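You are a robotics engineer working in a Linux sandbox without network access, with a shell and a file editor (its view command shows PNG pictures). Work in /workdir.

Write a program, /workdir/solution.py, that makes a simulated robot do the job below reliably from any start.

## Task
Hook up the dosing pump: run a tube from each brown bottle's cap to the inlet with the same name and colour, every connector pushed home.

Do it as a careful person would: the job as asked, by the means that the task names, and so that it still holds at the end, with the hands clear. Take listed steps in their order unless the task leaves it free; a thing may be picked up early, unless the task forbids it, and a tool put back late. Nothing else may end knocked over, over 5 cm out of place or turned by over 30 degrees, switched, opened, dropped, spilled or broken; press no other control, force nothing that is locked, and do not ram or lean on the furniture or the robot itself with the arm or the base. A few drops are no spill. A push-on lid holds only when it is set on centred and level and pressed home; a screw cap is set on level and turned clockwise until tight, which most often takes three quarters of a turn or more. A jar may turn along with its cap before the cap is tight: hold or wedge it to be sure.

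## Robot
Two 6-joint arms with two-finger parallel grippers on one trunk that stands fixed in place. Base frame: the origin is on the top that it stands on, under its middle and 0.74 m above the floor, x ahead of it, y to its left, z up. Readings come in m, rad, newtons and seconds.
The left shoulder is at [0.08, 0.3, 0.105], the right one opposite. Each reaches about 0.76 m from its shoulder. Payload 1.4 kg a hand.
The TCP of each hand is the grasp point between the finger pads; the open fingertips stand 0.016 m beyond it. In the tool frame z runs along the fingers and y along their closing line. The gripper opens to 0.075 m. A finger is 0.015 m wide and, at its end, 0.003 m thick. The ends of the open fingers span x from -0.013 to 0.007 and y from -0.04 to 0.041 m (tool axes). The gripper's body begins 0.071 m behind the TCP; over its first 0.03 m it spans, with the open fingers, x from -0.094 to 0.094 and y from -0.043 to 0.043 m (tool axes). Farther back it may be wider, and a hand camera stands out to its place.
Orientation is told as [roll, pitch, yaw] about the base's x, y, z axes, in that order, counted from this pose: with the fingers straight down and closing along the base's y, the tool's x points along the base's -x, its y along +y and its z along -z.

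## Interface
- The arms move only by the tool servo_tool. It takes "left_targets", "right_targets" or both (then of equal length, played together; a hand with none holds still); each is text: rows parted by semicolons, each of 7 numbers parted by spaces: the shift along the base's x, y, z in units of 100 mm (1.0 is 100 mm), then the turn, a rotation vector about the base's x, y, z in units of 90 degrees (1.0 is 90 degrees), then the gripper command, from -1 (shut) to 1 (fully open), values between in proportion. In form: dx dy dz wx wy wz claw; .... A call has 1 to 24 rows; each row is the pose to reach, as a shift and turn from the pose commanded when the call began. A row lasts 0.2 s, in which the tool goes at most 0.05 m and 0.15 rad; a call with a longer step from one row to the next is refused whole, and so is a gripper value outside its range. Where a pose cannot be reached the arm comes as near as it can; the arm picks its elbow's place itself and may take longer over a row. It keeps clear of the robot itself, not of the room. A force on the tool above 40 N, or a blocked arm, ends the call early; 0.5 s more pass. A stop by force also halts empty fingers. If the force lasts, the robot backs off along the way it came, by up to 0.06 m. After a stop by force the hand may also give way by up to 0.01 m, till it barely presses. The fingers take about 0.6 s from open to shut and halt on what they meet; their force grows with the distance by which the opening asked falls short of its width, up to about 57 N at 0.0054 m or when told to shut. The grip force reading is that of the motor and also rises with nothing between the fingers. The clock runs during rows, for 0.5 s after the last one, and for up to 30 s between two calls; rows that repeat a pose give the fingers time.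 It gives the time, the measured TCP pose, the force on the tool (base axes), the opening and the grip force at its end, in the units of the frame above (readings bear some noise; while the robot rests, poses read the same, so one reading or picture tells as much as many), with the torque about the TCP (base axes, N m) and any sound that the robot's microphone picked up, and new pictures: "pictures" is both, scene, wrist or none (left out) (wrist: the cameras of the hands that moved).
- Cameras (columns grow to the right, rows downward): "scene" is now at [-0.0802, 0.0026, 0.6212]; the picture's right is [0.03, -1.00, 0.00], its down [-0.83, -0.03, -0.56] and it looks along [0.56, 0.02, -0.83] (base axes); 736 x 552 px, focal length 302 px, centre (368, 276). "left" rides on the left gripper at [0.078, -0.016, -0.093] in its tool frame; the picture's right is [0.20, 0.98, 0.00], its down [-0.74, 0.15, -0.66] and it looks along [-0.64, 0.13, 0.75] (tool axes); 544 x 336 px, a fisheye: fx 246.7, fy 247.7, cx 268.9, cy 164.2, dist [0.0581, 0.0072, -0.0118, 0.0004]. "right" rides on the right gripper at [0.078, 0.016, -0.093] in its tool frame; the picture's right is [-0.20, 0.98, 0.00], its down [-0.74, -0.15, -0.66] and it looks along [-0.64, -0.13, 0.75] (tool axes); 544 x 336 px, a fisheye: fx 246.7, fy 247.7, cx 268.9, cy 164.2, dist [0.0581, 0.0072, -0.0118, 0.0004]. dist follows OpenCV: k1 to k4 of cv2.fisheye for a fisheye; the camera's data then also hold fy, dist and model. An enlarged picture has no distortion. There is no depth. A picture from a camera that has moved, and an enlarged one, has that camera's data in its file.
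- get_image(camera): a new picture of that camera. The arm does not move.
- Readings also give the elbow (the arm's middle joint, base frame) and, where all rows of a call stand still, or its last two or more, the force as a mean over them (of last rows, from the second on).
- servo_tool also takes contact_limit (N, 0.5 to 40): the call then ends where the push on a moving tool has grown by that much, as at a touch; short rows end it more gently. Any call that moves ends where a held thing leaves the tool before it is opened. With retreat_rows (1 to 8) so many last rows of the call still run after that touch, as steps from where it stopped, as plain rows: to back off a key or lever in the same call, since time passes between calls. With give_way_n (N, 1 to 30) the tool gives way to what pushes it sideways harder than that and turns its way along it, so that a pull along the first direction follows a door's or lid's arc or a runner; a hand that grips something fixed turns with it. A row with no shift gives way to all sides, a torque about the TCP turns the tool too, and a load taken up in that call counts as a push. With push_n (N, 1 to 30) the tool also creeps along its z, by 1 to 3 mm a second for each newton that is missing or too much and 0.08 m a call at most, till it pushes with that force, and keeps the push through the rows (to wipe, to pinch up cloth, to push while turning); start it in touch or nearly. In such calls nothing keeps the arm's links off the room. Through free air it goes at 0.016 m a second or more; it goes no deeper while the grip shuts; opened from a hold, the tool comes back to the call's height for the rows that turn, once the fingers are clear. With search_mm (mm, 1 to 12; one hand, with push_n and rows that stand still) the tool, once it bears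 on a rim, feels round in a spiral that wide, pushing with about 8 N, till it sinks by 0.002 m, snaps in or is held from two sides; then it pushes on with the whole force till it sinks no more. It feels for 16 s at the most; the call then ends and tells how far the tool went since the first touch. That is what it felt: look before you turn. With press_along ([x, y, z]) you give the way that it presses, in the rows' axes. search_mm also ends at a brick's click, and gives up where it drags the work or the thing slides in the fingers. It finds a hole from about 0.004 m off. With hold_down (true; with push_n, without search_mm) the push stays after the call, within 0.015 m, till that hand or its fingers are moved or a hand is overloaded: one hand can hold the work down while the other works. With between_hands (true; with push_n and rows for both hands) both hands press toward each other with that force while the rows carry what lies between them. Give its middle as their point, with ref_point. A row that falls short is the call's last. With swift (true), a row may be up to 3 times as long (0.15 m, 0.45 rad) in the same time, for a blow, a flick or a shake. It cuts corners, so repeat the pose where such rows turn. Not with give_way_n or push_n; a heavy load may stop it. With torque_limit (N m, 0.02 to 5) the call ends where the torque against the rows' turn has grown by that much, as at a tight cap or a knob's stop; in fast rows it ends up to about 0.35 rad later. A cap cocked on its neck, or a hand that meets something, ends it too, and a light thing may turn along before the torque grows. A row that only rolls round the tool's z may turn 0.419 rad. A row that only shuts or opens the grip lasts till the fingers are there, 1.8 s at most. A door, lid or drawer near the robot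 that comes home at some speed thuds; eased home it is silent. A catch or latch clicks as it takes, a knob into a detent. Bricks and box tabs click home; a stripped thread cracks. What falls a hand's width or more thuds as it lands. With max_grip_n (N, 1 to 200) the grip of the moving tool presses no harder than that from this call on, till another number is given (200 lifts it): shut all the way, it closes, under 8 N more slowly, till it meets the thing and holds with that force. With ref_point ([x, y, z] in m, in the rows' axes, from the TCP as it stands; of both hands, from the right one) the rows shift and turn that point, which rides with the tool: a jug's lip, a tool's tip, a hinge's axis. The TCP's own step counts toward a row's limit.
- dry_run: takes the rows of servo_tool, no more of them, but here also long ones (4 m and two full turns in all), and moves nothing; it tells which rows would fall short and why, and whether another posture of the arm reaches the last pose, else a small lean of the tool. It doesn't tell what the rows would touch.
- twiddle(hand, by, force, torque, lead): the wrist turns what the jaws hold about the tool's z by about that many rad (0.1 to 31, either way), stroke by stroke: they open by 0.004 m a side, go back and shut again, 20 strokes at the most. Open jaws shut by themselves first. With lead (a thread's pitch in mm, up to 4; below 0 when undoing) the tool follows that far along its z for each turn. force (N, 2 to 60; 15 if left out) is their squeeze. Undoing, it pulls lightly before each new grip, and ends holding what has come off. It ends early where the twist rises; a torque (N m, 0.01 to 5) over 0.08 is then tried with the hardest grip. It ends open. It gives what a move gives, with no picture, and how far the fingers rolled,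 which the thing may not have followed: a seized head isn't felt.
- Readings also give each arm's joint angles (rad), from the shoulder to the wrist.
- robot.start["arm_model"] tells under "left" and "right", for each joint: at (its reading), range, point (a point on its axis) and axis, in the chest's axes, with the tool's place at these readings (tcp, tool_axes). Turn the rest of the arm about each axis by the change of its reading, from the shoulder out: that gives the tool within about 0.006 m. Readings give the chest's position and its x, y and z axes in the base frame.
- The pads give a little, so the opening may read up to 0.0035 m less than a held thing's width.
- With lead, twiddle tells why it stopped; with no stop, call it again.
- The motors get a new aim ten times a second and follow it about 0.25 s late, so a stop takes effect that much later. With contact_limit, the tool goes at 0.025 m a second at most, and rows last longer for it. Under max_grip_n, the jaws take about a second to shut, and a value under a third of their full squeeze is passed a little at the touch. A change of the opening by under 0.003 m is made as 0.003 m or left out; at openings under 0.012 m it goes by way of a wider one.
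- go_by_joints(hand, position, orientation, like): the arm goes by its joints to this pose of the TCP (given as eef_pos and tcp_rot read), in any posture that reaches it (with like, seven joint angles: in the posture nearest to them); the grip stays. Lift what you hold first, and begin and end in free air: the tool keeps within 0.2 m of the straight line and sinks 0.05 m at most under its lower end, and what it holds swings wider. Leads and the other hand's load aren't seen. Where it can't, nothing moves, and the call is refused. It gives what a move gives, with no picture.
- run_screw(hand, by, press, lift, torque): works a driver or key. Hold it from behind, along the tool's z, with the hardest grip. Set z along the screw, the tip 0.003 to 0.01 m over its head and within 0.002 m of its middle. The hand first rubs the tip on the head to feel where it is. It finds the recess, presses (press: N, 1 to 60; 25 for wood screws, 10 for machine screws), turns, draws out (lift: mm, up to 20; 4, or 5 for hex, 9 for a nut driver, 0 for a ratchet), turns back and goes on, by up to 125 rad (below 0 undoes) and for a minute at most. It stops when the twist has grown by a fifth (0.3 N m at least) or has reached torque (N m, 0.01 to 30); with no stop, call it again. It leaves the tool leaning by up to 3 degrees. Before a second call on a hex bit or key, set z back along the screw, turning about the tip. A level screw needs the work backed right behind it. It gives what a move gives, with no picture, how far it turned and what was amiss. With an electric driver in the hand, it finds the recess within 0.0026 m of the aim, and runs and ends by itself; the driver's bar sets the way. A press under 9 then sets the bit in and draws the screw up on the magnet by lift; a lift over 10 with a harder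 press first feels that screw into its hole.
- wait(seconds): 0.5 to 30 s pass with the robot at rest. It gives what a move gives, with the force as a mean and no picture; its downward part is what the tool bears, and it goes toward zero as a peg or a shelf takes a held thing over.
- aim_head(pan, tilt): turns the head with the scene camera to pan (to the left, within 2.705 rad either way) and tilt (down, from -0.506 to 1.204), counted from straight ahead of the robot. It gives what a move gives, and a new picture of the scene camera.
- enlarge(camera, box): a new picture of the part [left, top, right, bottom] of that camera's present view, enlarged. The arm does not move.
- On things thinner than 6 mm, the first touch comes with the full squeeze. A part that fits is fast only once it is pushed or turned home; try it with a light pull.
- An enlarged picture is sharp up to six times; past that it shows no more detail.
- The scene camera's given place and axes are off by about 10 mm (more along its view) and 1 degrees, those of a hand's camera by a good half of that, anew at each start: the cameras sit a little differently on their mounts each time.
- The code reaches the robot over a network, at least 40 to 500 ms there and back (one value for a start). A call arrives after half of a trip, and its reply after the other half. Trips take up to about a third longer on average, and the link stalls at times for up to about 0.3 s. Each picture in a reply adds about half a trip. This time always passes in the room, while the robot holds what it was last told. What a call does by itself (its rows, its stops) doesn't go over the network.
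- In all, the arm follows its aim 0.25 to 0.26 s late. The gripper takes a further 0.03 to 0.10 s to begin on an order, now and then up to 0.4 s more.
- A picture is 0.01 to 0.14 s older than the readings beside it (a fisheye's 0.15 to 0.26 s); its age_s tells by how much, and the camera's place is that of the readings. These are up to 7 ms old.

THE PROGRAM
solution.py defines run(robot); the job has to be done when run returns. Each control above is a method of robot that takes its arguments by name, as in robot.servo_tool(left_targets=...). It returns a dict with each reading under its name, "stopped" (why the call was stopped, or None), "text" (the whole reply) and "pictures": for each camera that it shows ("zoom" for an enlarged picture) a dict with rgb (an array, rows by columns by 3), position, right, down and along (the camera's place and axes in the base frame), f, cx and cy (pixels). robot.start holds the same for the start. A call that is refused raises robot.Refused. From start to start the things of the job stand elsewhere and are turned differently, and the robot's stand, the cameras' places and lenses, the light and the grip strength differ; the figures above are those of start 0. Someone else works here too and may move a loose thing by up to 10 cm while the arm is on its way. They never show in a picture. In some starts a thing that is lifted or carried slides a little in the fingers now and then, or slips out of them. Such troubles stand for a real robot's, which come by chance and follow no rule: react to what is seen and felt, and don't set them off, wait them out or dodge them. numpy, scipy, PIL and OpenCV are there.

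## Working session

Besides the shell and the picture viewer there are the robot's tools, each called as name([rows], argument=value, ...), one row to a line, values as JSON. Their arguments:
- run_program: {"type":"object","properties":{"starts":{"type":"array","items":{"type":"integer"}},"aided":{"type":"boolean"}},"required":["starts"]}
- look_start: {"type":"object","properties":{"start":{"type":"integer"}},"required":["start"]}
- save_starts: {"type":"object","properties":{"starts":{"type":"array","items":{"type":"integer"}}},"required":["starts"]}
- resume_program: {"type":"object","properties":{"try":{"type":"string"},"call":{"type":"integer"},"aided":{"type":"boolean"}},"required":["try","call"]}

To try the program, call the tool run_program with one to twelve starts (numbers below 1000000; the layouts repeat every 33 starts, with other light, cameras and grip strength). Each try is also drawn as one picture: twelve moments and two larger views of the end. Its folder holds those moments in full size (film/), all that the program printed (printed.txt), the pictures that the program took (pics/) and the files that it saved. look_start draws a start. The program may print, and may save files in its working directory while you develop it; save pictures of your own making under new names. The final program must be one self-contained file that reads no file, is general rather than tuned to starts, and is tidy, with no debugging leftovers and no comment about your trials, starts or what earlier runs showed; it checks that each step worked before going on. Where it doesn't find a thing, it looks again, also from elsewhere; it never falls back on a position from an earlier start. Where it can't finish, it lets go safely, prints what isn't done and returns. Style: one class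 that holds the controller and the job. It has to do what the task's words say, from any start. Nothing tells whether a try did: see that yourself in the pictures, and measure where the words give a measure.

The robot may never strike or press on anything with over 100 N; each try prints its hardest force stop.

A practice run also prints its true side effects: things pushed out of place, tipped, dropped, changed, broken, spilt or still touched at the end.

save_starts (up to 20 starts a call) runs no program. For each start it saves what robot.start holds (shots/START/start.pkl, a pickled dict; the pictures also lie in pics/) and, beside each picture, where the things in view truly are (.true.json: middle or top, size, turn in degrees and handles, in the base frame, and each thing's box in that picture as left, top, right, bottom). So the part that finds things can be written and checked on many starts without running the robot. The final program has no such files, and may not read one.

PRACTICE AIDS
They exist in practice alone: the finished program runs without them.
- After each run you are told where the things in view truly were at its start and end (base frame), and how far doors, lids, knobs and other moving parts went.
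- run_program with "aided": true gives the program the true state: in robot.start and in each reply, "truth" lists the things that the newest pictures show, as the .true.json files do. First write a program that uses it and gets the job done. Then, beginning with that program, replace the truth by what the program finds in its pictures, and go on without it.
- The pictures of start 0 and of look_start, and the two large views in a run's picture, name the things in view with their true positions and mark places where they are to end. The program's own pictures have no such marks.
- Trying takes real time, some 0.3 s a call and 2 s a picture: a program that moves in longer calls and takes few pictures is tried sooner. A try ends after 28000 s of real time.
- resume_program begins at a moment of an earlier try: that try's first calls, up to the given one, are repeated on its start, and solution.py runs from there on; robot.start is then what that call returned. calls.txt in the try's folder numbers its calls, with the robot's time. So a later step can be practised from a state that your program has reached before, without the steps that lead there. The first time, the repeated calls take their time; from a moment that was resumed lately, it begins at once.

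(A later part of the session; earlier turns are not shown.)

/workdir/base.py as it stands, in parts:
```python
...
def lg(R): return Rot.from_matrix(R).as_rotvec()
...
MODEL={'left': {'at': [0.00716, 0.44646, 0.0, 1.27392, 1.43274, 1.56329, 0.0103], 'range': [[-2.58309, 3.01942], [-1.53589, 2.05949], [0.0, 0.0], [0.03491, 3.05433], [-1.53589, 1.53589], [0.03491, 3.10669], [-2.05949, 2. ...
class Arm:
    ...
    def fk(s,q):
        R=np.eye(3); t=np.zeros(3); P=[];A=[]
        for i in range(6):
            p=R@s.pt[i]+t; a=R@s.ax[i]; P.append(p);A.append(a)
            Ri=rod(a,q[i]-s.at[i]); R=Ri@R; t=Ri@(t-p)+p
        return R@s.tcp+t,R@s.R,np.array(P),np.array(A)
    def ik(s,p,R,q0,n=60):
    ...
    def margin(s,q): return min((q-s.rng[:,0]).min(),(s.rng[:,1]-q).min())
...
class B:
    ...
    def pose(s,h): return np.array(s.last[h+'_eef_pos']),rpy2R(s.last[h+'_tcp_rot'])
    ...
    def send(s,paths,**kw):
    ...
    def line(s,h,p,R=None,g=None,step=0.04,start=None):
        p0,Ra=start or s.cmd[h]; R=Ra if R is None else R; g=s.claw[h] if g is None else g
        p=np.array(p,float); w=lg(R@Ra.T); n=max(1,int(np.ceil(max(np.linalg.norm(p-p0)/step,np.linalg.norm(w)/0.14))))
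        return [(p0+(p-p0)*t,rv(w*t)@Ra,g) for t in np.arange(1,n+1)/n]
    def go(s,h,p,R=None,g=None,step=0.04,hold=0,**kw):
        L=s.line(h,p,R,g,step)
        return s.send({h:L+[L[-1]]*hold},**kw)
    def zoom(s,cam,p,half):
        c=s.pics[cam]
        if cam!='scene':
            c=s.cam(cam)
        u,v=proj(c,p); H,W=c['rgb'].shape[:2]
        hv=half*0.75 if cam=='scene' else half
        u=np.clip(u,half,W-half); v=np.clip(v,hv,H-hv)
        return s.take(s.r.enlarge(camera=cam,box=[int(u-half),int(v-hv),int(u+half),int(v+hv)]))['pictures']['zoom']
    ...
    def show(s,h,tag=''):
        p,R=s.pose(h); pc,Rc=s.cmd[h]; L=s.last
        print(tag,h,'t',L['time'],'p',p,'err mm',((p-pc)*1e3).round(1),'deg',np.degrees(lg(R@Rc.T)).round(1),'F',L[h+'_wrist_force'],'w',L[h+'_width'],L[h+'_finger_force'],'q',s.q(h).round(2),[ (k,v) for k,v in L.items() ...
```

View /workdir/v/a.png

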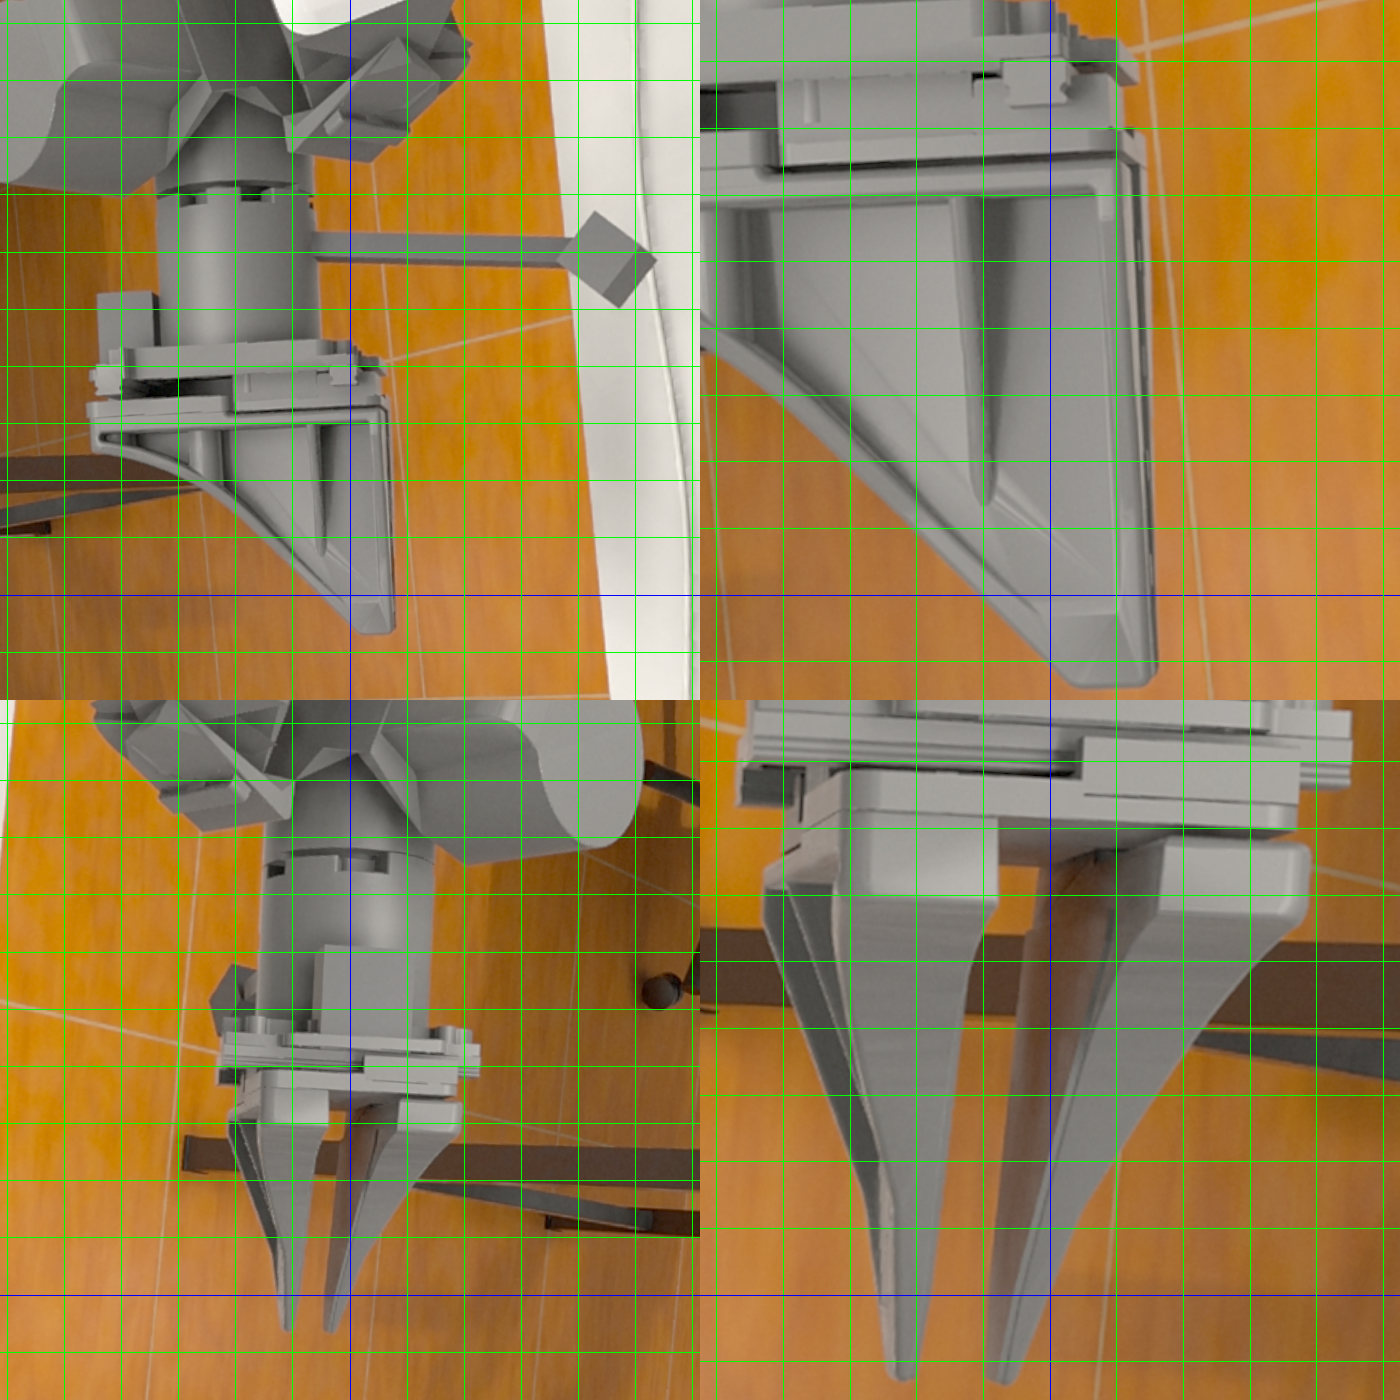

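```bash
cd /workdir && python3 - <<'E'
import json,glob
seen={}
for f in glob.glob('shots/*/pics/*.true.json'):
    for t in json.load(open(f))['things']:
        if 'tube' not in t['name']: seen[t['name']]=t
for t in seen.values(): print({k:v for k,v in t.items() if k!='box'})
E
cat > feas.py <<'E'
from base import *
A={h:Arm(MODEL[h],np.array([0,0,0.1049])) for h in ('left','right')}
def frame(a,up,theta,s):
    # a: connector direction, up: side of the connector on which the hand lies
    z=np.cos(theta)*a-np.sin(theta)*up
    x=s*(np.sin(theta)*a+np.cos(theta)*up)
    return np.c_[x,np.cross(z,x),z]
G=np.array([0,0,0.010])
def solve(h,p,R):
    best=None
    sg=-1 if h=='left' else 1
    base=A[h].pt[0]
    w=p-R[:,2]*0.13-R[:,0]*0.044
    az=np.arctan2(w[1]-base[1],w[0]-base[0])
    for q6 in (-1.5,0,1.5):
      for q4 in (1.0,0):
        q,e=A[h].ik(p,R,np.array([sg*az,0.3,1.5,q4,1.57,q6]),60)
        if e<5e-4 and (best is None or A[h].margin(q)>A[h].margin(best)): best=q
      if best is not None: break
    return best
if __name__=='__main__':
  S={'marine cap':(0.175,0.295,0.104),'violet cap':(0.175,0.215,0.104),'marine in':(0.168,0.125,0.078),'citrus in':(0.168,0.075,0.078),'violet in':(0.168,0.025,0.078),'amber in':(0.168,-0.025,0.078),'amber cap':(0.175,-0.115,0.104),'citrus cap':(0.175,-0.195,0.104)}
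  for s,th in ((-1,45),(1,58)):
    print('s',s,'theta',th, ' azimuth of the side on which the hand lies; digit = joint margin in 0.1 rad')
    print(' '*20+''.join(f'{a:<6d}' for a in range(-180,180,60)))
    for h in A:
        for n,p in S.items():
            o=''
            for az in range(-180,180,10):
                up=np.array([np.cos(np.radians(az)),np.sin(np.radians(az)),0])
                R=frame(np.array([0,0,-1.]),up,np.radians(th),s)
                q=solve(h,np.array(p)+[0,0,0.015]-R@G,R)
                o+='.' if q is None else str(min(9,int(A[h].margin(q)*10)))
            print(f'{h:6s} {n:12s} {o}')
        for p in [(0.24,0.2),(0.24,0.34),(0.32,0.27),(0.44,0.2),(0.44,0.34),(0.24,-0.15),(0.24,-0.3),(0.32,-0.23),(0.44,-0.15),(0.44,-0.3)]:
            o=''
            for az in range(-180,180,10):
                a=np.array([np.cos(np.radians(az)),np.sin(np.radians(az)),0])
                R=frame(a,np.array([0,0,1.]),np.radians(th),s)
                q=solve(h,np.r_[p,0.006]-R@G,R)
                o+='.' if q is None else str(min(9,int(A[h].margin(q)*10)))
            print(f'{h:6s} {str(p):13s}{o}')
E
time python3 feas.py
```

```text
{'name': 'catch bottle', 'centre': [0.3, -0.467, 0.046], 'size': [0.048, 0.048, 0.092], 'yaw': 90.0, 'tilt': 0, 'foot_top_z': [0.0, 0.092]}
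{'name': 'marine feed bottle', 'centre': [0.175, 0.295, 0.055], 'size': [0.064, 0.064, 0.098], 'yaw': 90.0, 'tilt': 0, 'foot_top_z': [0.006, 0.104]}
{'name': 'violet feed bottle', 'centre': [0.175, 0.215, 0.055], 'size': [0.064, 0.064, 0.098], 'yaw': 90.0, 'tilt': 0, 'foot_top_z': [0.006, 0.104]}
{'name': 'black divider', 'centre': [0.395, 0.525, 0.03], 'size': [0.102, 0.002, 0.036], 'yaw': 90.0, 'tilt': 0, 'foot_top_z': [0.012, 0.048]}
{'name': 'thumb nut', 'centre': [0.185, -0.385, 0.033], 'size': [0.025, 0.025, 0.013], 'yaw': 90.0, 'tilt': 0, 'foot_top_z': [0.026, 0.039]}
s -1 theta 45  azimuth of the side on which the hand lies; digit = joint margin in 0.1 rad
                    -180  -120  -60   0     60    120   
left   marine cap   ....................................
left   violet cap   .0000....................0000.......
left   marine in    332100..............01123442.....144
left   citrus in    43210...............0134530......035
left   violet in    4310................124530........24
left   amber in     420.................13531.........14
left   amber cap    2....................241..........13
left   citrus cap   .....................020..........13
left   (0.24, 0.2)  .......02433211111223431............
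left   (0.24, 0.34) ............1432211111123430........
left   (0.32, 0.27) .........136543322223345530.........
left   (0.44, 0.2)  .......02578987766778987520.........
left   (0.44, 0.34) .........02478877666677887520.......
left   (0.24, -0.15)...257899999999988630...............
left   (0.24, -0.3) .......689999872....................
left   (0.32, -0.23)......589999999986..................
left   (0.44, -0.15)........79999999997.................
left   (0.44, -0.3) ....................................
right  marine cap   ....................................
right  violet cap   .21...........2.....................
right  marine in    241..........1330..................0
right  citrus in    341..........2431..................1
right  violet in    441.........13531.................02
right  amber in     442........035421................013
right  amber cap    3330.....1432110.................012
right  citrus cap   00.....000000...................0000
right  (0.24, 0.2)  ..................478999999999874...
right  (0.24, 0.34) ........................3442........
right  (0.32, 0.27) .....................68999987.......
right  (0.44, 0.2)  ...................278999985........
right  (0.44, 0.34) ....................................
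right  (0.24, -0.15)..............14543221112234531.....
right  (0.24, -0.3) ..........02432111111123420.........
right  (0.32, -0.23)...........136544322223445631.......
right  (0.44, -0.15)...........1367898877778988642......
right  (0.44, -0.3) .........1367887666667887631........
s 1 theta 58  azimuth of the side on which the hand lies; digit = joint margin in 0.1 rad
                    -180  -120  -60   0     60    120   
left   marine cap   ....................................
left   violet cap   ..............................020110
left   marine in    20......................145433233344
left   citrus in    30....................02554333333455
left   violet in    30...................025565443344555
left   amber in     30...................145676554556755
left   amber cap    1....................156789888898765
left   citrus cap   ......................56799999998763
left   (0.24, 0.2)  2233445654320......23456554332222222
left   (0.24, 0.34) 22222333445654321.....01234555443322
left   (0.32, 0.27) 00112234567531........14676543211100
left   (0.44, 0.2)  .....0134531..........1354310.......
left   (0.44, 0.34) .......0134641..........1355320.....
left   (0.24, -0.15)..02420..........1331...............
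left   (0.24, -0.3) ....................................
left   (0.32, -0.23)......0.............................
left   (0.44, -0.15).......1...........1................
left   (0.44, -0.3) ....................................
right  marine cap   ...58999999984......................
right  violet cap   .26789999999764.....................
right  marine in    2567898888887652....................
right  citrus in    3557876666786552....................
right  violet in    3557655455676541...................0
right  amber in     3555443344565520...................0
right  amber cap    2455444445531......................0
right  citrus cap   013211320...........................
right  (0.24, 0.2)  ..................31...........13...
right  (0.24, 0.34) ....................................
right  (0.32, 0.27) ....................................
right  (0.44, 0.2)  ....................................
right  (0.44, 0.34) ....................................
right  (0.24, -0.15)2111111122344566531.......1356654432
right  (0.24, -0.3) 2222334455543321.....123345554433222
right  (0.32, -0.23)0000011234567531........135765432110
right  (0.44, -0.15)..........135420..........245320....
right  (0.44, -0.3) .......1245420.........0245421......
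real	1m34.744s
user	1m34.816s
sys	0m0.060s
```

```bash
cd /workdir && cat > feas2.py <<'E'
from feas import *
S={'marine cap':(0.175,0.295,0.104),'violet cap':(0.175,0.215,0.104),'citrus cap':(0.175,-0.195,0.104)}
print(' '*26+''.join(f'{a:<6d}' for a in range(-180,180,60)))
for h,n in (('left','marine cap'),('right','marine cap'),('left','violet cap'),('right','citrus cap'),('left','citrus cap')):
    for s,th in ((-1,55),(-1,40),(-1,30),(-1,20),(-1,10),(1,0),(1,15),(1,30),(1,45),(1,60),(1,75),(1,90)):
        p=S[n];o=''
        for az in range(-180,180,10):
            up=np.array([np.cos(np.radians(az)),np.sin(np.radians(az)),0])
            R=frame(np.array([0,0,-1.]),up,np.radians(th),s)
            q=solve(h,np.array(p)+[0,0,0.015]-R@G,R)
            o+='.' if q is None else str(min(9,int(A[h].margin(q)*10)))
        print(f'{h:6s} {n:12s} {s*th:5d} {o}')
E
time python3 feas2.py
```

```text
                          -180  -120  -60   0     60    120   
left   marine cap     -55 ....................................
left   marine cap     -40 ....................................
left   marine cap     -30 ....................................
left   marine cap     -20 ....................................
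left   marine cap     -10 .......0000000000000000000000.......
left   marine cap       0 11100000000...............0000000011
left   marine cap      15 211111000...................00111112
left   marine cap      30 222110........................001222
left   marine cap      45 220..............................012
left   marine cap      60 ....................................
left   marine cap      75 ....................................
left   marine cap      90 ....................................
right  marine cap     -55 ..0.................................
right  marine cap     -40 ....................................
right  marine cap     -30 ....................................
right  marine cap     -20 ....................................
right  marine cap     -10 ....................................
right  marine cap       0 ....................................
right  marine cap      15 ....................................
right  marine cap      30 ....................................
right  marine cap      45 .....4678763........................
right  marine cap      60 ...68999999985......................
right  marine cap      75 ..3568999998643.....................
right  marine cap      90 .024666556665310....................
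left   violet cap     -55 .000......................000.......
left   violet cap     -40 .0000...................00000.......
left   violet cap     -30 0000000................000000000..00
left   violet cap     -20 00000000000........00000000000.....0
left   violet cap     -10 00000000000000000000000000000.......
left   violet cap       0 1111100000.........00000011111111111
left   violet cap      15 2211100................0011122222222
left   violet cap      30 22100....................01122333333
left   violet cap      45 100........................012343343
left   violet cap      60 ..............................01011.
left   violet cap      75 ....................................
left   violet cap      90 ....................................
right  citrus cap     -55 00......0000.....................000
right  citrus cap     -40 0000.000000000..................0000
right  citrus cap     -30 111....11100000...............000001
right  citrus cap     -20 11......11110000000........000000011
right  citrus cap     -10 0.......0001110000000000000000011110
right  citrus cap       0 111111111111110000.........000011111
right  citrus cap      15 2222332222111000..............001112
right  citrus cap      30 2334444332110...................0012
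right  citrus cap      45 23444443210.......................01
right  citrus cap      60 .12201310...........................
right  citrus cap      75 ....................................
right  citrus cap      90 ....................................
left   citrus cap     -55 .....................12...........03
left   citrus cap     -40 .....................020..........12
left   citrus cap     -30 ......................20..........11
left   citrus cap     -20 ......................00..........0.
left   citrus cap     -10 ....................................
left   citrus cap       0 ....................................
left   citrus cap      15 ....................................
left   citrus cap      30 .......................134555554320.
left   citrus cap      45 ......................25789999998641
left   citrus cap      60 .....................056799999998653
left   citrus cap      75 ......................23579888886432
left   citrus cap      90 ......................02444444444310
real	1m27.465s
user	1m27.536s
sys	0m0.060s
```

```bash
cd /workdir && cat >> base.py <<'E'
UP=np.array([0,0,1.])
def frame(a,up,theta):
    z=np.cos(theta)*a-np.sin(theta)*up
    x=np.sin(theta)*a+np.cos(theta)*up
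    return np.c_[x,np.cross(z,x),z]
def azv(d): return np.array([np.cos(np.radians(d)),np.sin(np.radians(d)),0])
def solve(b,h,p,R):
    A=b.arm[h]; best=None
    sg=-1 if h=='left' else 1
    w=p-R[:,2]*0.13-R[:,0]*0.044-A.pt[0]
    az=np.arctan2(w[1],w[0])
    for q6 in (-1.5,0,1.5):
      for q4 in (1.0,0):
        q,e=A.ik(p,R,np.array([sg*az,0.3,1.5,q4,1.57,q6]),80)
        if e<5e-4 and (best is None or A.margin(q)>A.margin(best)): best=q
    return best
def jpath(b,h,goals,g=None):
    q0,_=b.arm[h].ik(*b.cmd[h],b.q(h)); out=[]; g=b.claw[h] if g is None else g
    for p,R in goals:
        q=solve(b,h,np.array(p),R); assert q is not None,(h,p)
        n=2
        while True:
            P=[b.arm[h].fk(q0+(q-q0)*t)[:2] for t in np.arange(n+1)/n]
            if all(np.linalg.norm(a[0]-c[0])<0.04 and np.linalg.norm(lg(a[1]@c[1].T))<0.14 for a,c in zip(P,P[1:])): break
            n+=1
        out+=[x+(g,) for x in P[1:]]; q0=q
    return out
def conns(b):
    return [(np.array(t['centre']),t['yaw'],t['tilt']) for t in b.truth if t['name']=='tube connector']
E
cat > e2.py <<'E'
def run(robot):
    b=B(robot); b.truth=robot.start['truth']
    TH=np.radians(63); APEX=np.array([-0.005,0,0.016])
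    T={'left':(np.array([0.312,0.327,0.006]),azv(91)),'right':(np.array([0.321,-0.167,0.006]),azv(-89))}
    W=0.034/0.0375-1
    G={}
    for h,(c,a) in T.items():
        R=frame(a,UP,TH); p=c*[1,1,0]+a*0.001-R@APEX; G[h]=(p,R)
    b.send({h:jpath(b,h,[(G[h][0]+UP*0.12,G[h][1]),(G[h][0]+UP*0.04,G[h][1])],W) for h in T},pictures='both')
    for h in T:
        b.show(h); b.zoom(h,b.pose(h)[0]+b.pose(h)[1]@[0.006,0,0.016],42); b.zoom('scene',T[h][0],60)
    for h in T:
        r=b.go(h,G[h][0]-UP*0.012,step=0.01,contact_limit=6); b.show(h,'touch'); print(G[h][0]); print(r['text'][:200])
        b.zoom(h,b.pose(h)[0]+b.pose(h)[1]@[0.006,0,0.016],42); b.zoom('scene',T[h][0],60)
        b.go(h,b.cmd[h][0],g=-1,hold=4); b.show(h,'shut')
        b.zoom(h,b.pose(h)[0]+b.pose(h)[1]@[0.006,0,0.016],42)
    b.send({h:b.line(h,b.cmd[h][0]+UP*0.1+T[h][1]*-0.03,step=0.02) for h in T},pictures='both')
    for h in T:
        b.show(h,'lift'); b.zoom(h,b.pose(h)[0]+b.pose(h)[1]@[0.006,0,0.016],42)
    print(conns(b))
    goal={'left':([0.33,0.17,0.2],frame(-UP,azv(90),TH)),'right':([0.33,-0.05,0.2],frame(-UP,azv(-90),TH))}
    b.send({h:jpath(b,h,[goal[h]]) for h in T},pictures='both')
    for h in T:
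        b.show(h,'turned'); b.zoom(h,b.pose(h)[0]+b.pose(h)[1]@[0.006,0,0.016],42)
    print(conns(b))
    b.zoom('scene',np.array([0.33,0.06,0.2]),150)
E
cat base.py e2.py > solution.py
```

```text
(no output)
```

run_program(starts=[0], aided=true)

```text
start 0: the program crashed; ended at 0 s after 0 calls; force stops 0; side effects: none; picture: runs/007_start0/film.png
truly, at the start (base frame, m): feed tube middle [0.398, 0.099, 0.003]; tube connector middle [0.41, -0.148, 0.006], turned 3.0 degrees; tube connector middle [0.387, 0.345, 0.006], turned -177.0 degrees; feed tube middle [0.255, -0.028, 0.004]; tube connector middle [0.269, -0.275, 0.006], turned 2.0 degrees; tube connector middle [0.227, 0.217, 0.006], turned -170.0 degrees; feed tube middle [0.317, 0.08, 0.003]; tube connector middle [0.321, -0.167, 0.006], turned 1.0 degrees; tube connector middle [0.312, 0.327, 0.006], turned -179.0 degrees; feed tube middle [0.251, 0.049, 0.003]; tube connector middle [0.232, -0.197, 0.006], turned -5.0 degrees; tube connector middle [0.271, 0.295, 0.006], turned 176.0 degrees; catch bottle middle [0.3, -0.383, 0.046], turned 90.0 degrees; catch bottle middle [0.3, -0.467, 0.046], turned 90.0 degrees; marine feed bottle middle [0.175, 0.295, 0.055], turned 90.0 degrees; black divider middle [0.395, 0.525, 0.03], turned 90.0 degrees
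truly, at the end (base frame, m): feed tube middle [0.398, 0.099, 0.003]; tube connector middle [0.41, -0.148, 0.006], turned 3.0 degrees; tube connector middle [0.387, 0.345, 0.006], turned -177.0 degrees; feed tube middle [0.255, -0.028, 0.004]; tube connector middle [0.269, -0.275, 0.006], turned 2.0 degrees; tube connector middle [0.227, 0.217, 0.006], turned -170.0 degrees; feed tube middle [0.317, 0.08, 0.003]; tube connector middle [0.321, -0.167, 0.006], turned 1.0 degrees; tube connector middle [0.312, 0.327, 0.006], turned -179.0 degrees; feed tube middle [0.251, 0.049, 0.003]; tube connector middle [0.232, -0.197, 0.006], turned -5.0 degrees; tube connector middle [0.271, 0.295, 0.006], turned 176.0 degrees; catch bottle middle [0.3, -0.383, 0.046], turned 90.0 degrees; catch bottle middle [0.3, -0.467, 0.046], turned 90.0 degrees; marine feed bottle middle [0.175, 0.295, 0.055], turned 90.0 degrees; black divider middle [0.395, 0.525, 0.03], turned 90.0 degrees
Traceback (most recent call last):
  File "solution.py", line 138, in run
    b.send({h:jpath(b,h,[(G[h][0]+UP*0.12,G[h][1]),(G[h][0]+UP*0.04,G[h][1])],W) for h in T},pictures='both')
              ~~~~~^^^^^^^^^^^^^^^^^^^^^^^^^^^^^^^^^^^^^^^^^^^^^^^^^^^^^^^^^^^^^
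  File "solution.py", line 120, in jpath
    q=solve(b,h,np.array(p),R); assert q is not None,(h,p)
                                       ^^^^^^^^^^^^^
AssertionError: ('right', array([ 0.321 , -0.1652,  0.1365]))
```

```bash
cd /workdir && cat >> base.py <<'E'
class AK:
    """closed-form kinematics; angles: base yaw, shoulder, elbow, wrist pitch, wrist swing (to the left), roll"""
    def __init__(s,h):
        s.base=np.array([0.06,0.3 if h=='left' else -0.3,0]); s.sh=np.array([0.02,0.1049]); s.L1=0.2641; s.L2=np.hypot(.245,.06); s.k=np.arctan2(.06,.245); s.L3=0.074; s.t=np.array([0.044,0,0.1663])
        s.lo=np.array([-3.019 if h=='left' else -2.583,-1.536,0.035,-1.536,-1.536,-2.059]); s.hi=np.array([2.583 if h=='left' else 3.019,2.059,3.054,1.536,1.536,2.059])
    def ik(s,p,R):
        W=p-R@s.t-s.base; az=np.arctan2(W[...,1],W[...,0]); r=np.hypot(W[...,0],W[...,1])
        c,n=np.cos(az),np.sin(az); z=R[...,2]; x=R[...,0]
        zr=z[...,0]*c+z[...,1]*n; zl=-z[...,0]*n+z[...,1]*c
        ph=np.arctan2(-z[...,2],zr)
        v=-np.stack([np.sin(ph)*c,np.sin(ph)*n,np.cos(ph)],-1)
        roll=np.arctan2((x*np.cross(z,v)).sum(-1),(x*v).sum(-1))
        a=r-s.L3*np.cos(ph)-s.sh[0]; bb=W[...,2]+s.L3*np.sin(ph)-s.sh[1]; d=np.hypot(a,bb)
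        with np.errstate(invalid='ignore'):
            q2=np.arctan2(a,bb)-np.arccos((s.L1**2+d*d-s.L2**2)/(2*s.L1*d))
            q3=np.pi-np.arccos((s.L1**2+s.L2**2-d*d)/(2*s.L1*s.L2))+s.k
        q4=(ph-q2-q3+np.pi/2+np.pi)%(2*np.pi)-np.pi
        return np.stack([az,q2,q3,q4,np.arcsin(np.clip(zl,-1,1)),roll],-1)
    def margin(s,q): return np.nan_to_num(np.minimum(q-s.lo,s.hi-q).min(-1),nan=-9)
    def fk(s,q):
        az,q2,q3,q4,q5,q6=np.moveaxis(q,-1,0); o=np.zeros_like(az)
        er=np.stack([np.cos(az),np.sin(az),o],-1); n=np.stack([-np.sin(az),np.cos(az),o],-1)
        dirn=lambda a:np.cos(a)[...,None]*er-np.sin(a)[...,None]*UP
        S=s.base+er*s.sh[0]+UP*s.sh[1]; E=S+s.L1*dirn(q2-np.pi/2); J=E+s.L2*dirn(q2+q3-np.pi/2-s.k)
        ph=q2+q3-np.pi/2+q4; u=dirn(ph); W=J+s.L3*u; v=dirn(ph+np.pi/2)
        z=np.cos(q5)[...,None]*u+np.sin(q5)[...,None]*n
        x=np.cos(q6)[...,None]*v+np.sin(q6)[...,None]*np.cross(z,v)
        R=np.stack([x,np.cross(z,x),z],-1)
        return W+R@s.t,R,(S,E,J,W,v)
K={h:AK(h) for h in ('left','right')}
def jpath(b,h,goals,g=None):
    q0=K[h].ik(*b.cmd[h]); out=[]; g=b.claw[h] if g is None else g
    for p,R in goals:
        q=K[h].ik(np.array(p),R); assert K[h].margin(q)>0,(h,p,q)
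        n=2
        while True:
            P,Rs,_=K[h].fk(q0+(q-q0)*(np.arange(n+1)/n)[:,None])
            if np.linalg.norm(np.diff(P,axis=0),axis=1).max()<0.04 and Rot.from_matrix(Rs[1:]@Rs[:-1].transpose(0,2,1)).magnitude().max()<0.14: break
            n+=1
        out+=[(a,c,g) for a,c in zip(P[1:],Rs[1:])]; q0=q
    return out
E
python3 - <<'E'
from base import *
for h in K:
    A=Arm(MODEL[h],np.array([0,0,0.1049]))
    for _ in range(2):
        q=np.array([0.3,0.3,1.5,0.5,1.57,0])+np.random.uniform(-.6,.6,6)
        p,R,_,_=A.fk(q); qq=K[h].ik(p,R); p2,R2,_=K[h].fk(qq); print(q,qq,np.abs(p-p2).max(),np.abs(R-R2).max())
for th in (58,63,68,75,90):
  for h,sg,ys in (('left',1,(0.17,0.23,0.29,0.35)),('right',-1,(-0.1,-0.15,-0.23,-0.32))):
    for z in (0,0.04,0.08):
      o=''
      for x in (0.24,0.28,0.32,0.38,0.43,0.47):
        for y in ys:
            R=frame(azv(90*sg),UP,np.radians(th)); q=K[h].ik(np.array([x,y,z])-R@[-0.005,0,0.016],R); m=np.minimum(q-K[h].lo,K[h].hi-q)
            o+='%5.2f/%d'%(m.min(),m.argmin()+1)
        o+=' |'
      print(th,h[0],z,o)
E
```

```text
[0.3705 0.4615 1.9601 0.39   1.4214 0.1407] [-0.3705  0.4614  1.9606  0.3895 -0.1494 -0.1406] 5.551115123125783e-17 4.440892098500626e-16
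[ 0.4137 -0.0158  1.2012  0.6571  1.1292 -0.2495] [-0.4138 -0.016   1.2018  0.6565 -0.4416  0.2496] 5.551115123125783e-17 5.551115123125783e-16
[-0.0921  0.759   2.0478  0.0642  1.1604 -0.3822] [-0.0921  0.7587  2.0483  0.064   0.4105 -0.3823] 5.551115123125783e-17 1.1102230246251565e-16
[0.1345 0.5926 1.805  0.5434 1.3184 0.2209] [0.1345 0.5925 1.8053 0.5432 0.2525 0.2208] 1.6653345369377348e-16 4.440892098500626e-16
58 l 0  0.32/4 0.43/4 0.54/4 0.55/3 | 0.30/4 0.43/4 0.55/4 0.68/4 | 0.27/4 0.41/4 0.54/4 0.68/4 | 0.20/4 0.36/4 0.50/4 0.63/4 | 0.10/4 0.27/4 0.42/4 0.56/4 |-0.05/4 0.18/4 0.34/4 0.48/4 |
58 l 0.04  0.18/4 0.27/4 0.36/4 0.46/4 | 0.17/4 0.28/4 0.38/4 0.50/4 | 0.14/4 0.27/4 0.39/4 0.51/4 | 0.07/4 0.22/4 0.36/4 0.49/4 |-0.03/4 0.15/4 0.29/4 0.43/4 |-0.21/4 0.04/4 0.21/4 0.35/4 |
58 l 0.08  0.03/4 0.11/4 0.19/4 0.28/4 | 0.02/4 0.12/4 0.22/4 0.33/4 | 0.00/4 0.12/4 0.23/4 0.35/4 |-0.07/4 0.08/4 0.21/4 0.34/4 |-0.19/4 0.00/4 0.15/4 0.28/4 |  nan/2-0.11/4 0.07/4 0.21/4 |
58 r 0  0.16/4 0.28/4 0.43/4 0.60/4 | 0.13/4 0.26/4 0.43/4 0.62/4 | 0.09/4 0.23/4 0.41/4 0.61/4 |-0.03/4 0.14/4 0.36/4 0.57/4 |-0.27/4 0.03/4 0.27/4 0.49/4 |  nan/2-0.17/4 0.18/4 0.41/4 |
58 r 0.04  0.03/4 0.14/4 0.27/4 0.41/4 | 0.00/4 0.12/4 0.28/4 0.44/4 |-0.04/4 0.09/4 0.27/4 0.45/4 |-0.17/4 0.02/4 0.22/4 0.42/4 |  nan/2-0.11/4 0.15/4 0.36/4 |  nan/2  nan/2 0.04/4 0.28/4 |
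58 r 0.08 -0.11/4-0.00/4 0.11/4 0.23/4 |-0.14/4-0.02/4 0.12/4 0.27/4 |-0.18/4-0.05/4 0.12/4 0.29/4 |-0.33/4-0.13/4 0.08/4 0.27/4 |  nan/2-0.28/4 0.00/4 0.22/4 |  nan/2  nan/2-0.11/4 0.14/4 |
63 l 0  0.38/4 0.48/4 0.57/4 0.54/3 | 0.37/4 0.48/4 0.58/4 0.67/3 | 0.34/4 0.46/4 0.58/4 0.69/4 | 0.27/4 0.41/4 0.53/4 0.65/4 | 0.17/4 0.33/4 0.46/4 0.58/4 | 0.04/4 0.23/4 0.38/4 0.49/4 |
63 l 0.04  0.23/4 0.31/4 0.38/4 0.47/4 | 0.22/4 0.32/4 0.41/4 0.51/4 | 0.20/4 0.31/4 0.42/4 0.53/4 | 0.14/4 0.27/4 0.39/4 0.50/4 | 0.04/4 0.20/4 0.32/4 0.44/4 |-0.11/4 0.10/4 0.24/4 0.36/4 |
63 l 0.08  0.08/4 0.15/4 0.21/4 0.29/4 | 0.08/4 0.16/4 0.25/4 0.34/4 | 0.06/4 0.16/4 0.26/4 0.36/4 |-0.01/4 0.13/4 0.24/4 0.35/4 |-0.11/4 0.05/4 0.18/4 0.29/4 |-0.35/4-0.06/4 0.10/4 0.22/4 |
63 r 0  0.24/4 0.35/4 0.48/4 0.60/3 | 0.21/4 0.33/4 0.48/4 0.64/4 | 0.17/4 0.30/4 0.46/4 0.63/4 | 0.07/4 0.22/4 0.41/4 0.59/4 |-0.10/4 0.11/4 0.33/4 0.52/4 |  nan/2-0.05/4 0.23/4 0.44/4 |
63 r 0.04  0.11/4 0.20/4 0.31/4 0.42/4 | 0.08/4 0.19/4 0.32/4 0.46/4 | 0.04/4 0.16/4 0.31/4 0.47/4 |-0.07/4 0.09/4 0.27/4 0.44/4 |-0.30/4-0.03/4 0.20/4 0.38/4 |  nan/2-0.24/4 0.10/4 0.30/4 |
63 r 0.08 -0.04/4 0.05/4 0.15/4 0.25/4 |-0.06/4 0.04/4 0.16/4 0.29/4 |-0.10/4 0.02/4 0.16/4 0.31/4 |-0.23/4-0.06/4 0.13/4 0.29/4 |  nan/2-0.19/4 0.05/4 0.24/4 |  nan/2  nan/2-0.06/4 0.16/4 |
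68 l 0  0.44/4 0.52/4 0.59/4 0.53/3 | 0.43/4 0.52/4 0.61/4 0.67/3 | 0.40/4 0.51/4 0.60/4 0.70/4 | 0.34/4 0.45/4 0.56/4 0.66/4 | 0.24/4 0.38/4 0.49/4 0.58/4 | 0.12/4 0.28/4 0.40/4 0.50/4 |
68 l 0.04  0.29/4 0.35/4 0.41/4 0.47/4 | 0.28/4 0.36/4 0.44/4 0.52/4 | 0.26/4 0.36/4 0.44/4 0.53/4 | 0.20/4 0.31/4 0.41/4 0.50/4 | 0.11/4 0.24/4 0.35/4 0.44/4 |-0.03/4 0.15/4 0.27/4 0.37/4 |
68 l 0.08  0.13/4 0.18/4 0.23/4 0.29/4 | 0.13/4 0.20/4 0.27/4 0.34/4 | 0.11/4 0.20/4 0.28/4 0.37/4 | 0.05/4 0.17/4 0.26/4 0.35/4 |-0.05/4 0.09/4 0.20/4 0.29/4 |-0.22/4-0.01/4 0.12/4 0.22/4 |
68 r 0  0.32/4 0.41/4 0.52/4 0.58/3 | 0.29/4 0.39/4 0.52/4 0.65/4 | 0.26/4 0.36/4 0.51/4 0.65/4 | 0.16/4 0.29/4 0.45/4 0.61/4 | 0.02/4 0.19/4 0.38/4 0.54/4 |  nan/2 0.05/4 0.28/4 0.46/4 |
68 r 0.04  0.18/4 0.26/4 0.35/4 0.44/4 | 0.16/4 0.25/4 0.36/4 0.47/4 | 0.12/4 0.22/4 0.36/4 0.49/4 | 0.02/4 0.16/4 0.31/4 0.46/4 |-0.15/4 0.05/4 0.24/4 0.40/4 |  nan/2-0.11/4 0.15/4 0.32/4 |
68 r 0.08  0.03/4 0.11/4 0.18/4 0.26/4 | 0.01/4 0.10/4 0.20/4 0.30/4 |-0.03/4 0.08/4 0.20/4 0.32/4 |-0.13/4 0.01/4 0.17/4 0.31/4 |  nan/2-0.11/4 0.09/4 0.25/4 |  nan/2  nan/2-0.01/4 0.17/4 |
75 l 0  0.52/4 0.57/4 0.62/4 0.53/3 | 0.51/4 0.58/4 0.64/4 0.65/6 | 0.48/4 0.57/4 0.63/4 0.63/6 | 0.42/4 0.51/4 0.59/4 0.60/6 | 0.33/4 0.44/4 0.52/4 0.59/4 | 0.22/4 0.35/4 0.44/4 0.50/4 |
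75 l 0.04  0.36/4 0.40/4 0.43/4 0.47/4 | 0.35/4 0.41/4 0.46/4 0.52/4 | 0.34/4 0.41/4 0.47/4 0.53/4 | 0.28/4 0.37/4 0.44/4 0.50/4 | 0.19/4 0.30/4 0.38/4 0.44/4 | 0.07/4 0.21/4 0.30/4 0.36/4 |
75 l 0.08  0.20/4 0.23/4 0.25/4 0.30/4 | 0.20/4 0.25/4 0.29/4 0.35/4 | 0.19/4 0.25/4 0.31/4 0.37/4 | 0.13/4 0.22/4 0.29/4 0.35/4 | 0.04/4 0.15/4 0.23/4 0.29/4 |-0.11/4 0.05/4 0.15/4 0.22/4 |
75 r 0  0.43/4 0.50/4 0.57/4 0.57/3 | 0.40/4 0.48/4 0.58/4 0.67/4 | 0.37/4 0.45/4 0.57/4 0.67/4 | 0.28/4 0.38/4 0.51/4 0.62/4 | 0.16/4 0.29/4 0.44/4 0.55/4 |-0.03/4 0.17/4 0.35/4 0.47/4 |
75 r 0.04  0.28/4 0.34/4 0.40/4 0.45/4 | 0.26/4 0.33/4 0.41/4 0.49/4 | 0.23/4 0.31/4 0.41/4 0.50/4 | 0.14/4 0.24/4 0.37/4 0.47/4 | 0.00/4 0.15/4 0.30/4 0.41/4 |  nan/2 0.01/4 0.21/4 0.33/4 |
75 r 0.08  0.13/4 0.18/4 0.23/4 0.27/4 | 0.11/4 0.18/4 0.25/4 0.32/4 | 0.08/4 0.16/4 0.25/4 0.34/4 |-0.02/4 0.10/4 0.22/4 0.32/4 |-0.19/4-0.01/4 0.15/4 0.26/4 |  nan/2-0.20/4 0.05/4 0.18/4 |
90 l 0  0.67/4 0.65/3 0.57/3 0.43/6 | 0.66/4 0.67/4 0.66/4 0.44/6 | 0.64/4 0.66/4 0.67/4 0.45/6 | 0.57/4 0.61/4 0.62/4 0.45/6 | 0.49/4 0.53/4 0.55/4 0.46/6 | 0.39/4 0.44/4 0.47/4 0.46/6 |
90 l 0.04  0.50/4 0.48/4 0.45/4 0.43/6 | 0.50/4 0.50/4 0.49/4 0.44/6 | 0.48/4 0.49/4 0.50/4 0.45/6 | 0.42/4 0.45/4 0.47/4 0.45/6 | 0.34/4 0.39/4 0.41/4 0.41/4 | 0.24/4 0.30/4 0.33/4 0.33/4 |
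90 l 0.08  0.33/4 0.31/4 0.28/4 0.27/4 | 0.33/4 0.33/4 0.32/4 0.32/4 | 0.32/4 0.33/4 0.34/4 0.33/4 | 0.27/4 0.30/4 0.31/4 0.32/4 | 0.19/4 0.23/4 0.25/4 0.26/4 | 0.08/4 0.14/4 0.17/4 0.18/4 |
90 r 0  0.65/4 0.67/4 0.65/3 0.56/3 | 0.62/4 0.65/4 0.67/4 0.57/6 | 0.59/4 0.63/4 0.66/4 0.56/6 | 0.50/4 0.56/4 0.61/4 0.55/6 | 0.40/4 0.47/4 0.53/4 0.54/6 | 0.28/4 0.36/4 0.44/4 0.48/4 |
90 r 0.04  0.49/4 0.50/4 0.48/4 0.44/4 | 0.47/4 0.49/4 0.50/4 0.48/4 | 0.44/4 0.47/4 0.49/4 0.50/4 | 0.36/4 0.41/4 0.45/4 0.47/4 | 0.25/4 0.32/4 0.39/4 0.41/4 | 0.11/4 0.22/4 0.30/4 0.33/4 |
90 r 0.08  0.33/4 0.33/4 0.31/4 0.27/4 | 0.31/4 0.33/4 0.33/4 0.32/4 | 0.28/4 0.32/4 0.33/4 0.33/4 | 0.21/4 0.26/4 0.30/4 0.32/4 | 0.09/4 0.17/4 0.23/4 0.26/4 |-0.11/4 0.04/4 0.14/4 0.18/4 |
```

```bash
cd /workdir && python3 - <<'E'
s=open('e2.py').read()
s=s.replace("(G[h][0]+UP*0.12,G[h][1])","(G[h][0]+UP*0.10,frame(T[h][1],UP,1.4))")
s=s.replace("b.send({h:b.line(h,b.cmd[h][0]+UP*0.1+T[h][1]*-0.03,step=0.02) for h in T},pictures='both')","b.send({h:b.line(h,b.cmd[h][0]+UP*0.1+T[h][1]*-0.02,frame(T[h][1],UP,1.4),step=0.02) for h in T},pictures='both')")
s=s.replace("[0.33,0.17,0.2]","[0.3,0.13,0.16]").replace("[0.33,-0.05,0.2]","[0.3,-0.05,0.16]")
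open('e2.py','w').write(s)
E
cat base.py e2.py > solution.py
```

```text
(no output)
```

run_program(starts=[0], aided=true)

```text
start 0: the program ran to its end; ended at 21 s after 22 calls; force stops 0; side effects: feed tube a is still touched; feed tube b is still touched; picture: runs/008_start0/film.png
truly, at the start (base frame, m): feed tube middle [0.398, 0.099, 0.003]; tube connector middle [0.41, -0.148, 0.006], turned 3.0 degrees; tube connector middle [0.387, 0.345, 0.006], turned -177.0 degrees; feed tube middle [0.255, -0.028, 0.004]; tube connector middle [0.269, -0.275, 0.006], turned 2.0 degrees; tube connector middle [0.227, 0.217, 0.006], turned -170.0 degrees; feed tube middle [0.317, 0.08, 0.003]; tube connector middle [0.321, -0.167, 0.006], turned 1.0 degrees; tube connector middle [0.312, 0.327, 0.006], turned -179.0 degrees; feed tube middle [0.251, 0.049, 0.003]; tube connector middle [0.232, -0.197, 0.006], turned -5.0 degrees; tube connector middle [0.271, 0.295, 0.006], turned 176.0 degrees; catch bottle middle [0.3, -0.383, 0.046], turned 90.0 degrees; catch bottle middle [0.3, -0.467, 0.046], turned 90.0 degrees; marine feed bottle middle [0.175, 0.295, 0.055], turned 90.0 degrees; black divider middle [0.395, 0.525, 0.03], turned 90.0 degrees
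truly, at the end (base frame, m): feed tube middle [0.398, 0.099, 0.003]; tube connector middle [0.41, -0.148, 0.006], turned 3.0 degrees; tube connector middle [0.387, 0.345, 0.006], turned -177.0 degrees; feed tube middle [0.255, -0.028, 0.004]; tube connector middle [0.269, -0.275, 0.006], turned 2.0 degrees; tube connector middle [0.227, 0.217, 0.006], turned -170.0 degrees; feed tube middle [0.377, 0.038, 0.225]; tube connector middle [0.294, -0.041, 0.16], turned 23.0 degrees; tube connector middle [0.301, 0.122, 0.15], turned -157.0 degrees; feed tube middle [0.251, 0.049, 0.003]; tube connector middle [0.232, -0.197, 0.006], turned -5.0 degrees; tube connector middle [0.271, 0.295, 0.006], turned 176.0 degrees; amber feed bottle middle [0.175, -0.115, 0.055], turned 90.0 degrees; violet feed bottle middle [0.175, 0.215, 0.055], turned 90.0 degrees; dosing pump middle [0.184, 0.049, 0.039], turned 90.0 degrees; citrus feed bottle middle [0.175, -0.195, 0.055], turned 90.0 degrees
0.3, -0.7, 0.3] w 0.0342 0.1 q [ 0.34  0.22  2.21  0.89  2.01 -1.18] []
[0.312  0.3252 0.0165]
time: 7.6
left_eef_pos: [0.3137, 0.324, 0.0157]
left_tcp_rot: [0.003, 0.473, -1.553]
left_wrist_force: [0.3, -0.7, 0.3]
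left_wrist_torque: [0.01, -0.02, 0.01]
left_width: 0.0342
left_finger_force: 0.1
shut left t 9.8 p [0.3135 0.324  0.0158] err mm [-0.2  0.   0.1] deg [-0.   0.  -0.1] F [0.5, 0.1, 2.2] w 0.0104 57.0 q [ 0.34  0.22  2.21  0.89  2.01 -1.18] []
STOPPED stopped in row 6 (right hand): the force on the tool changed by as much as was asked; the commanded pose now lies on the row's line, as far along as the tool got
touch right t 12.8 p [ 0.3231 -0.1647  0.0227] err mm [0. 0. 0.] deg [0. 0. 0.] F [-0.1, 1.5, 1.3] w 0.0342 0.1 q [ 0.76  0.53  1.72  1.2   1.9  -0.78] []
[ 0.321  -0.1652  0.0165]
time: 12.8
left_eef_pos: [0.3135, 0.3241, 0.0158]
left_tcp_rot: [0.003, 0.473, -1.555]
left_wrist_force: [0.3, 0.2, 0.1]
left_wrist_torque: [-0.01, 0.02, -0.02]
left_width: 0.0104
left_finger_force: 5
shut right t 15.0 p [ 0.3227 -0.1651  0.0234] err mm [-0.4 -0.4  0.7] deg [-0.2  0.2  0. ] F [-1.1, -0.8, 1.0] w 0.0104 57.2 q [ 0.76  0.53  1.72  1.2   1.9  -0.78] []
lift left t 17.1 p [0.3135 0.3049 0.1115] err mm [-0.5  0.9 -4.2] deg [0.7 0.4 0.1] F [-0.8, 0.3, -1.2] w 0.0104 56.8 q [ 0.26 -0.    1.93  1.28  1.74 -1.29] []
lift right t 17.1 p [ 0.3213 -0.1466  0.1188] err mm [-1.5 -1.9 -3.9] deg [-1.5  0.5 -0.1] F [-0.6, -0.6, -1.2] w 0.0104 57.2 q [ 0.72  0.33  1.52  1.43  1.71 -0.86] []
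[(array([ 0.41 , -0.148,  0.006]), 3.0, 90), (array([0.387, 0.345, 0.006]), -177.0, 90), (array([ 0.269, -0.275,  0.006]), 2.0, 90), (array([0.227, 0.217, 0.006]), -170.0, 88), (array([ 0.316, -0.142,  0.103]), 5.0, 75), (array([0.315, 0.304, 0.1  ]), -172.0, 73), (array([ 0.232, -0.197,  0.006]), -5.0, 90), (array([0.271, 0.295, 0.006]), 176.0, 90)]
turned left t 20.5 p [0.3005 0.1311 0.1587] err mm [ 0.5  1.1 -1.3] deg [ 0.8  0.1 -0. ] F [0.4, 0.9, 0.5] w 0.0104 57.2 q [ 0.18 -0.19  2.08  0.94  0.51 -1.21] []
turned right t 20.5 p [ 0.3004 -0.0507  0.1586] err mm [ 0.4 -0.7 -1.4] deg [-1.3 -0.4  0.3] F [2.4, 0.7, 0.7] w 0.0104 56.7 q [ 0.48 -0.18  2.12  0.5   0.67 -0.75] []
[(array([ 0.41 , -0.148,  0.006]), 3.0, 90), (array([0.387, 0.345, 0.006]), -177.0, 90), (array([ 0.269, -0.275,  0.006]), 2.0, 90), (array([ 0.294, -0.041,  0.16 ]), 23.0, 4), (array([0.301, 0.122, 0.15 ]), -157.0, 4), (array([ 0.232, -0.197,  0.006]), -5.0, 90), (array([0.271, 0.295, 0.006]), 176.0, 90)]
```

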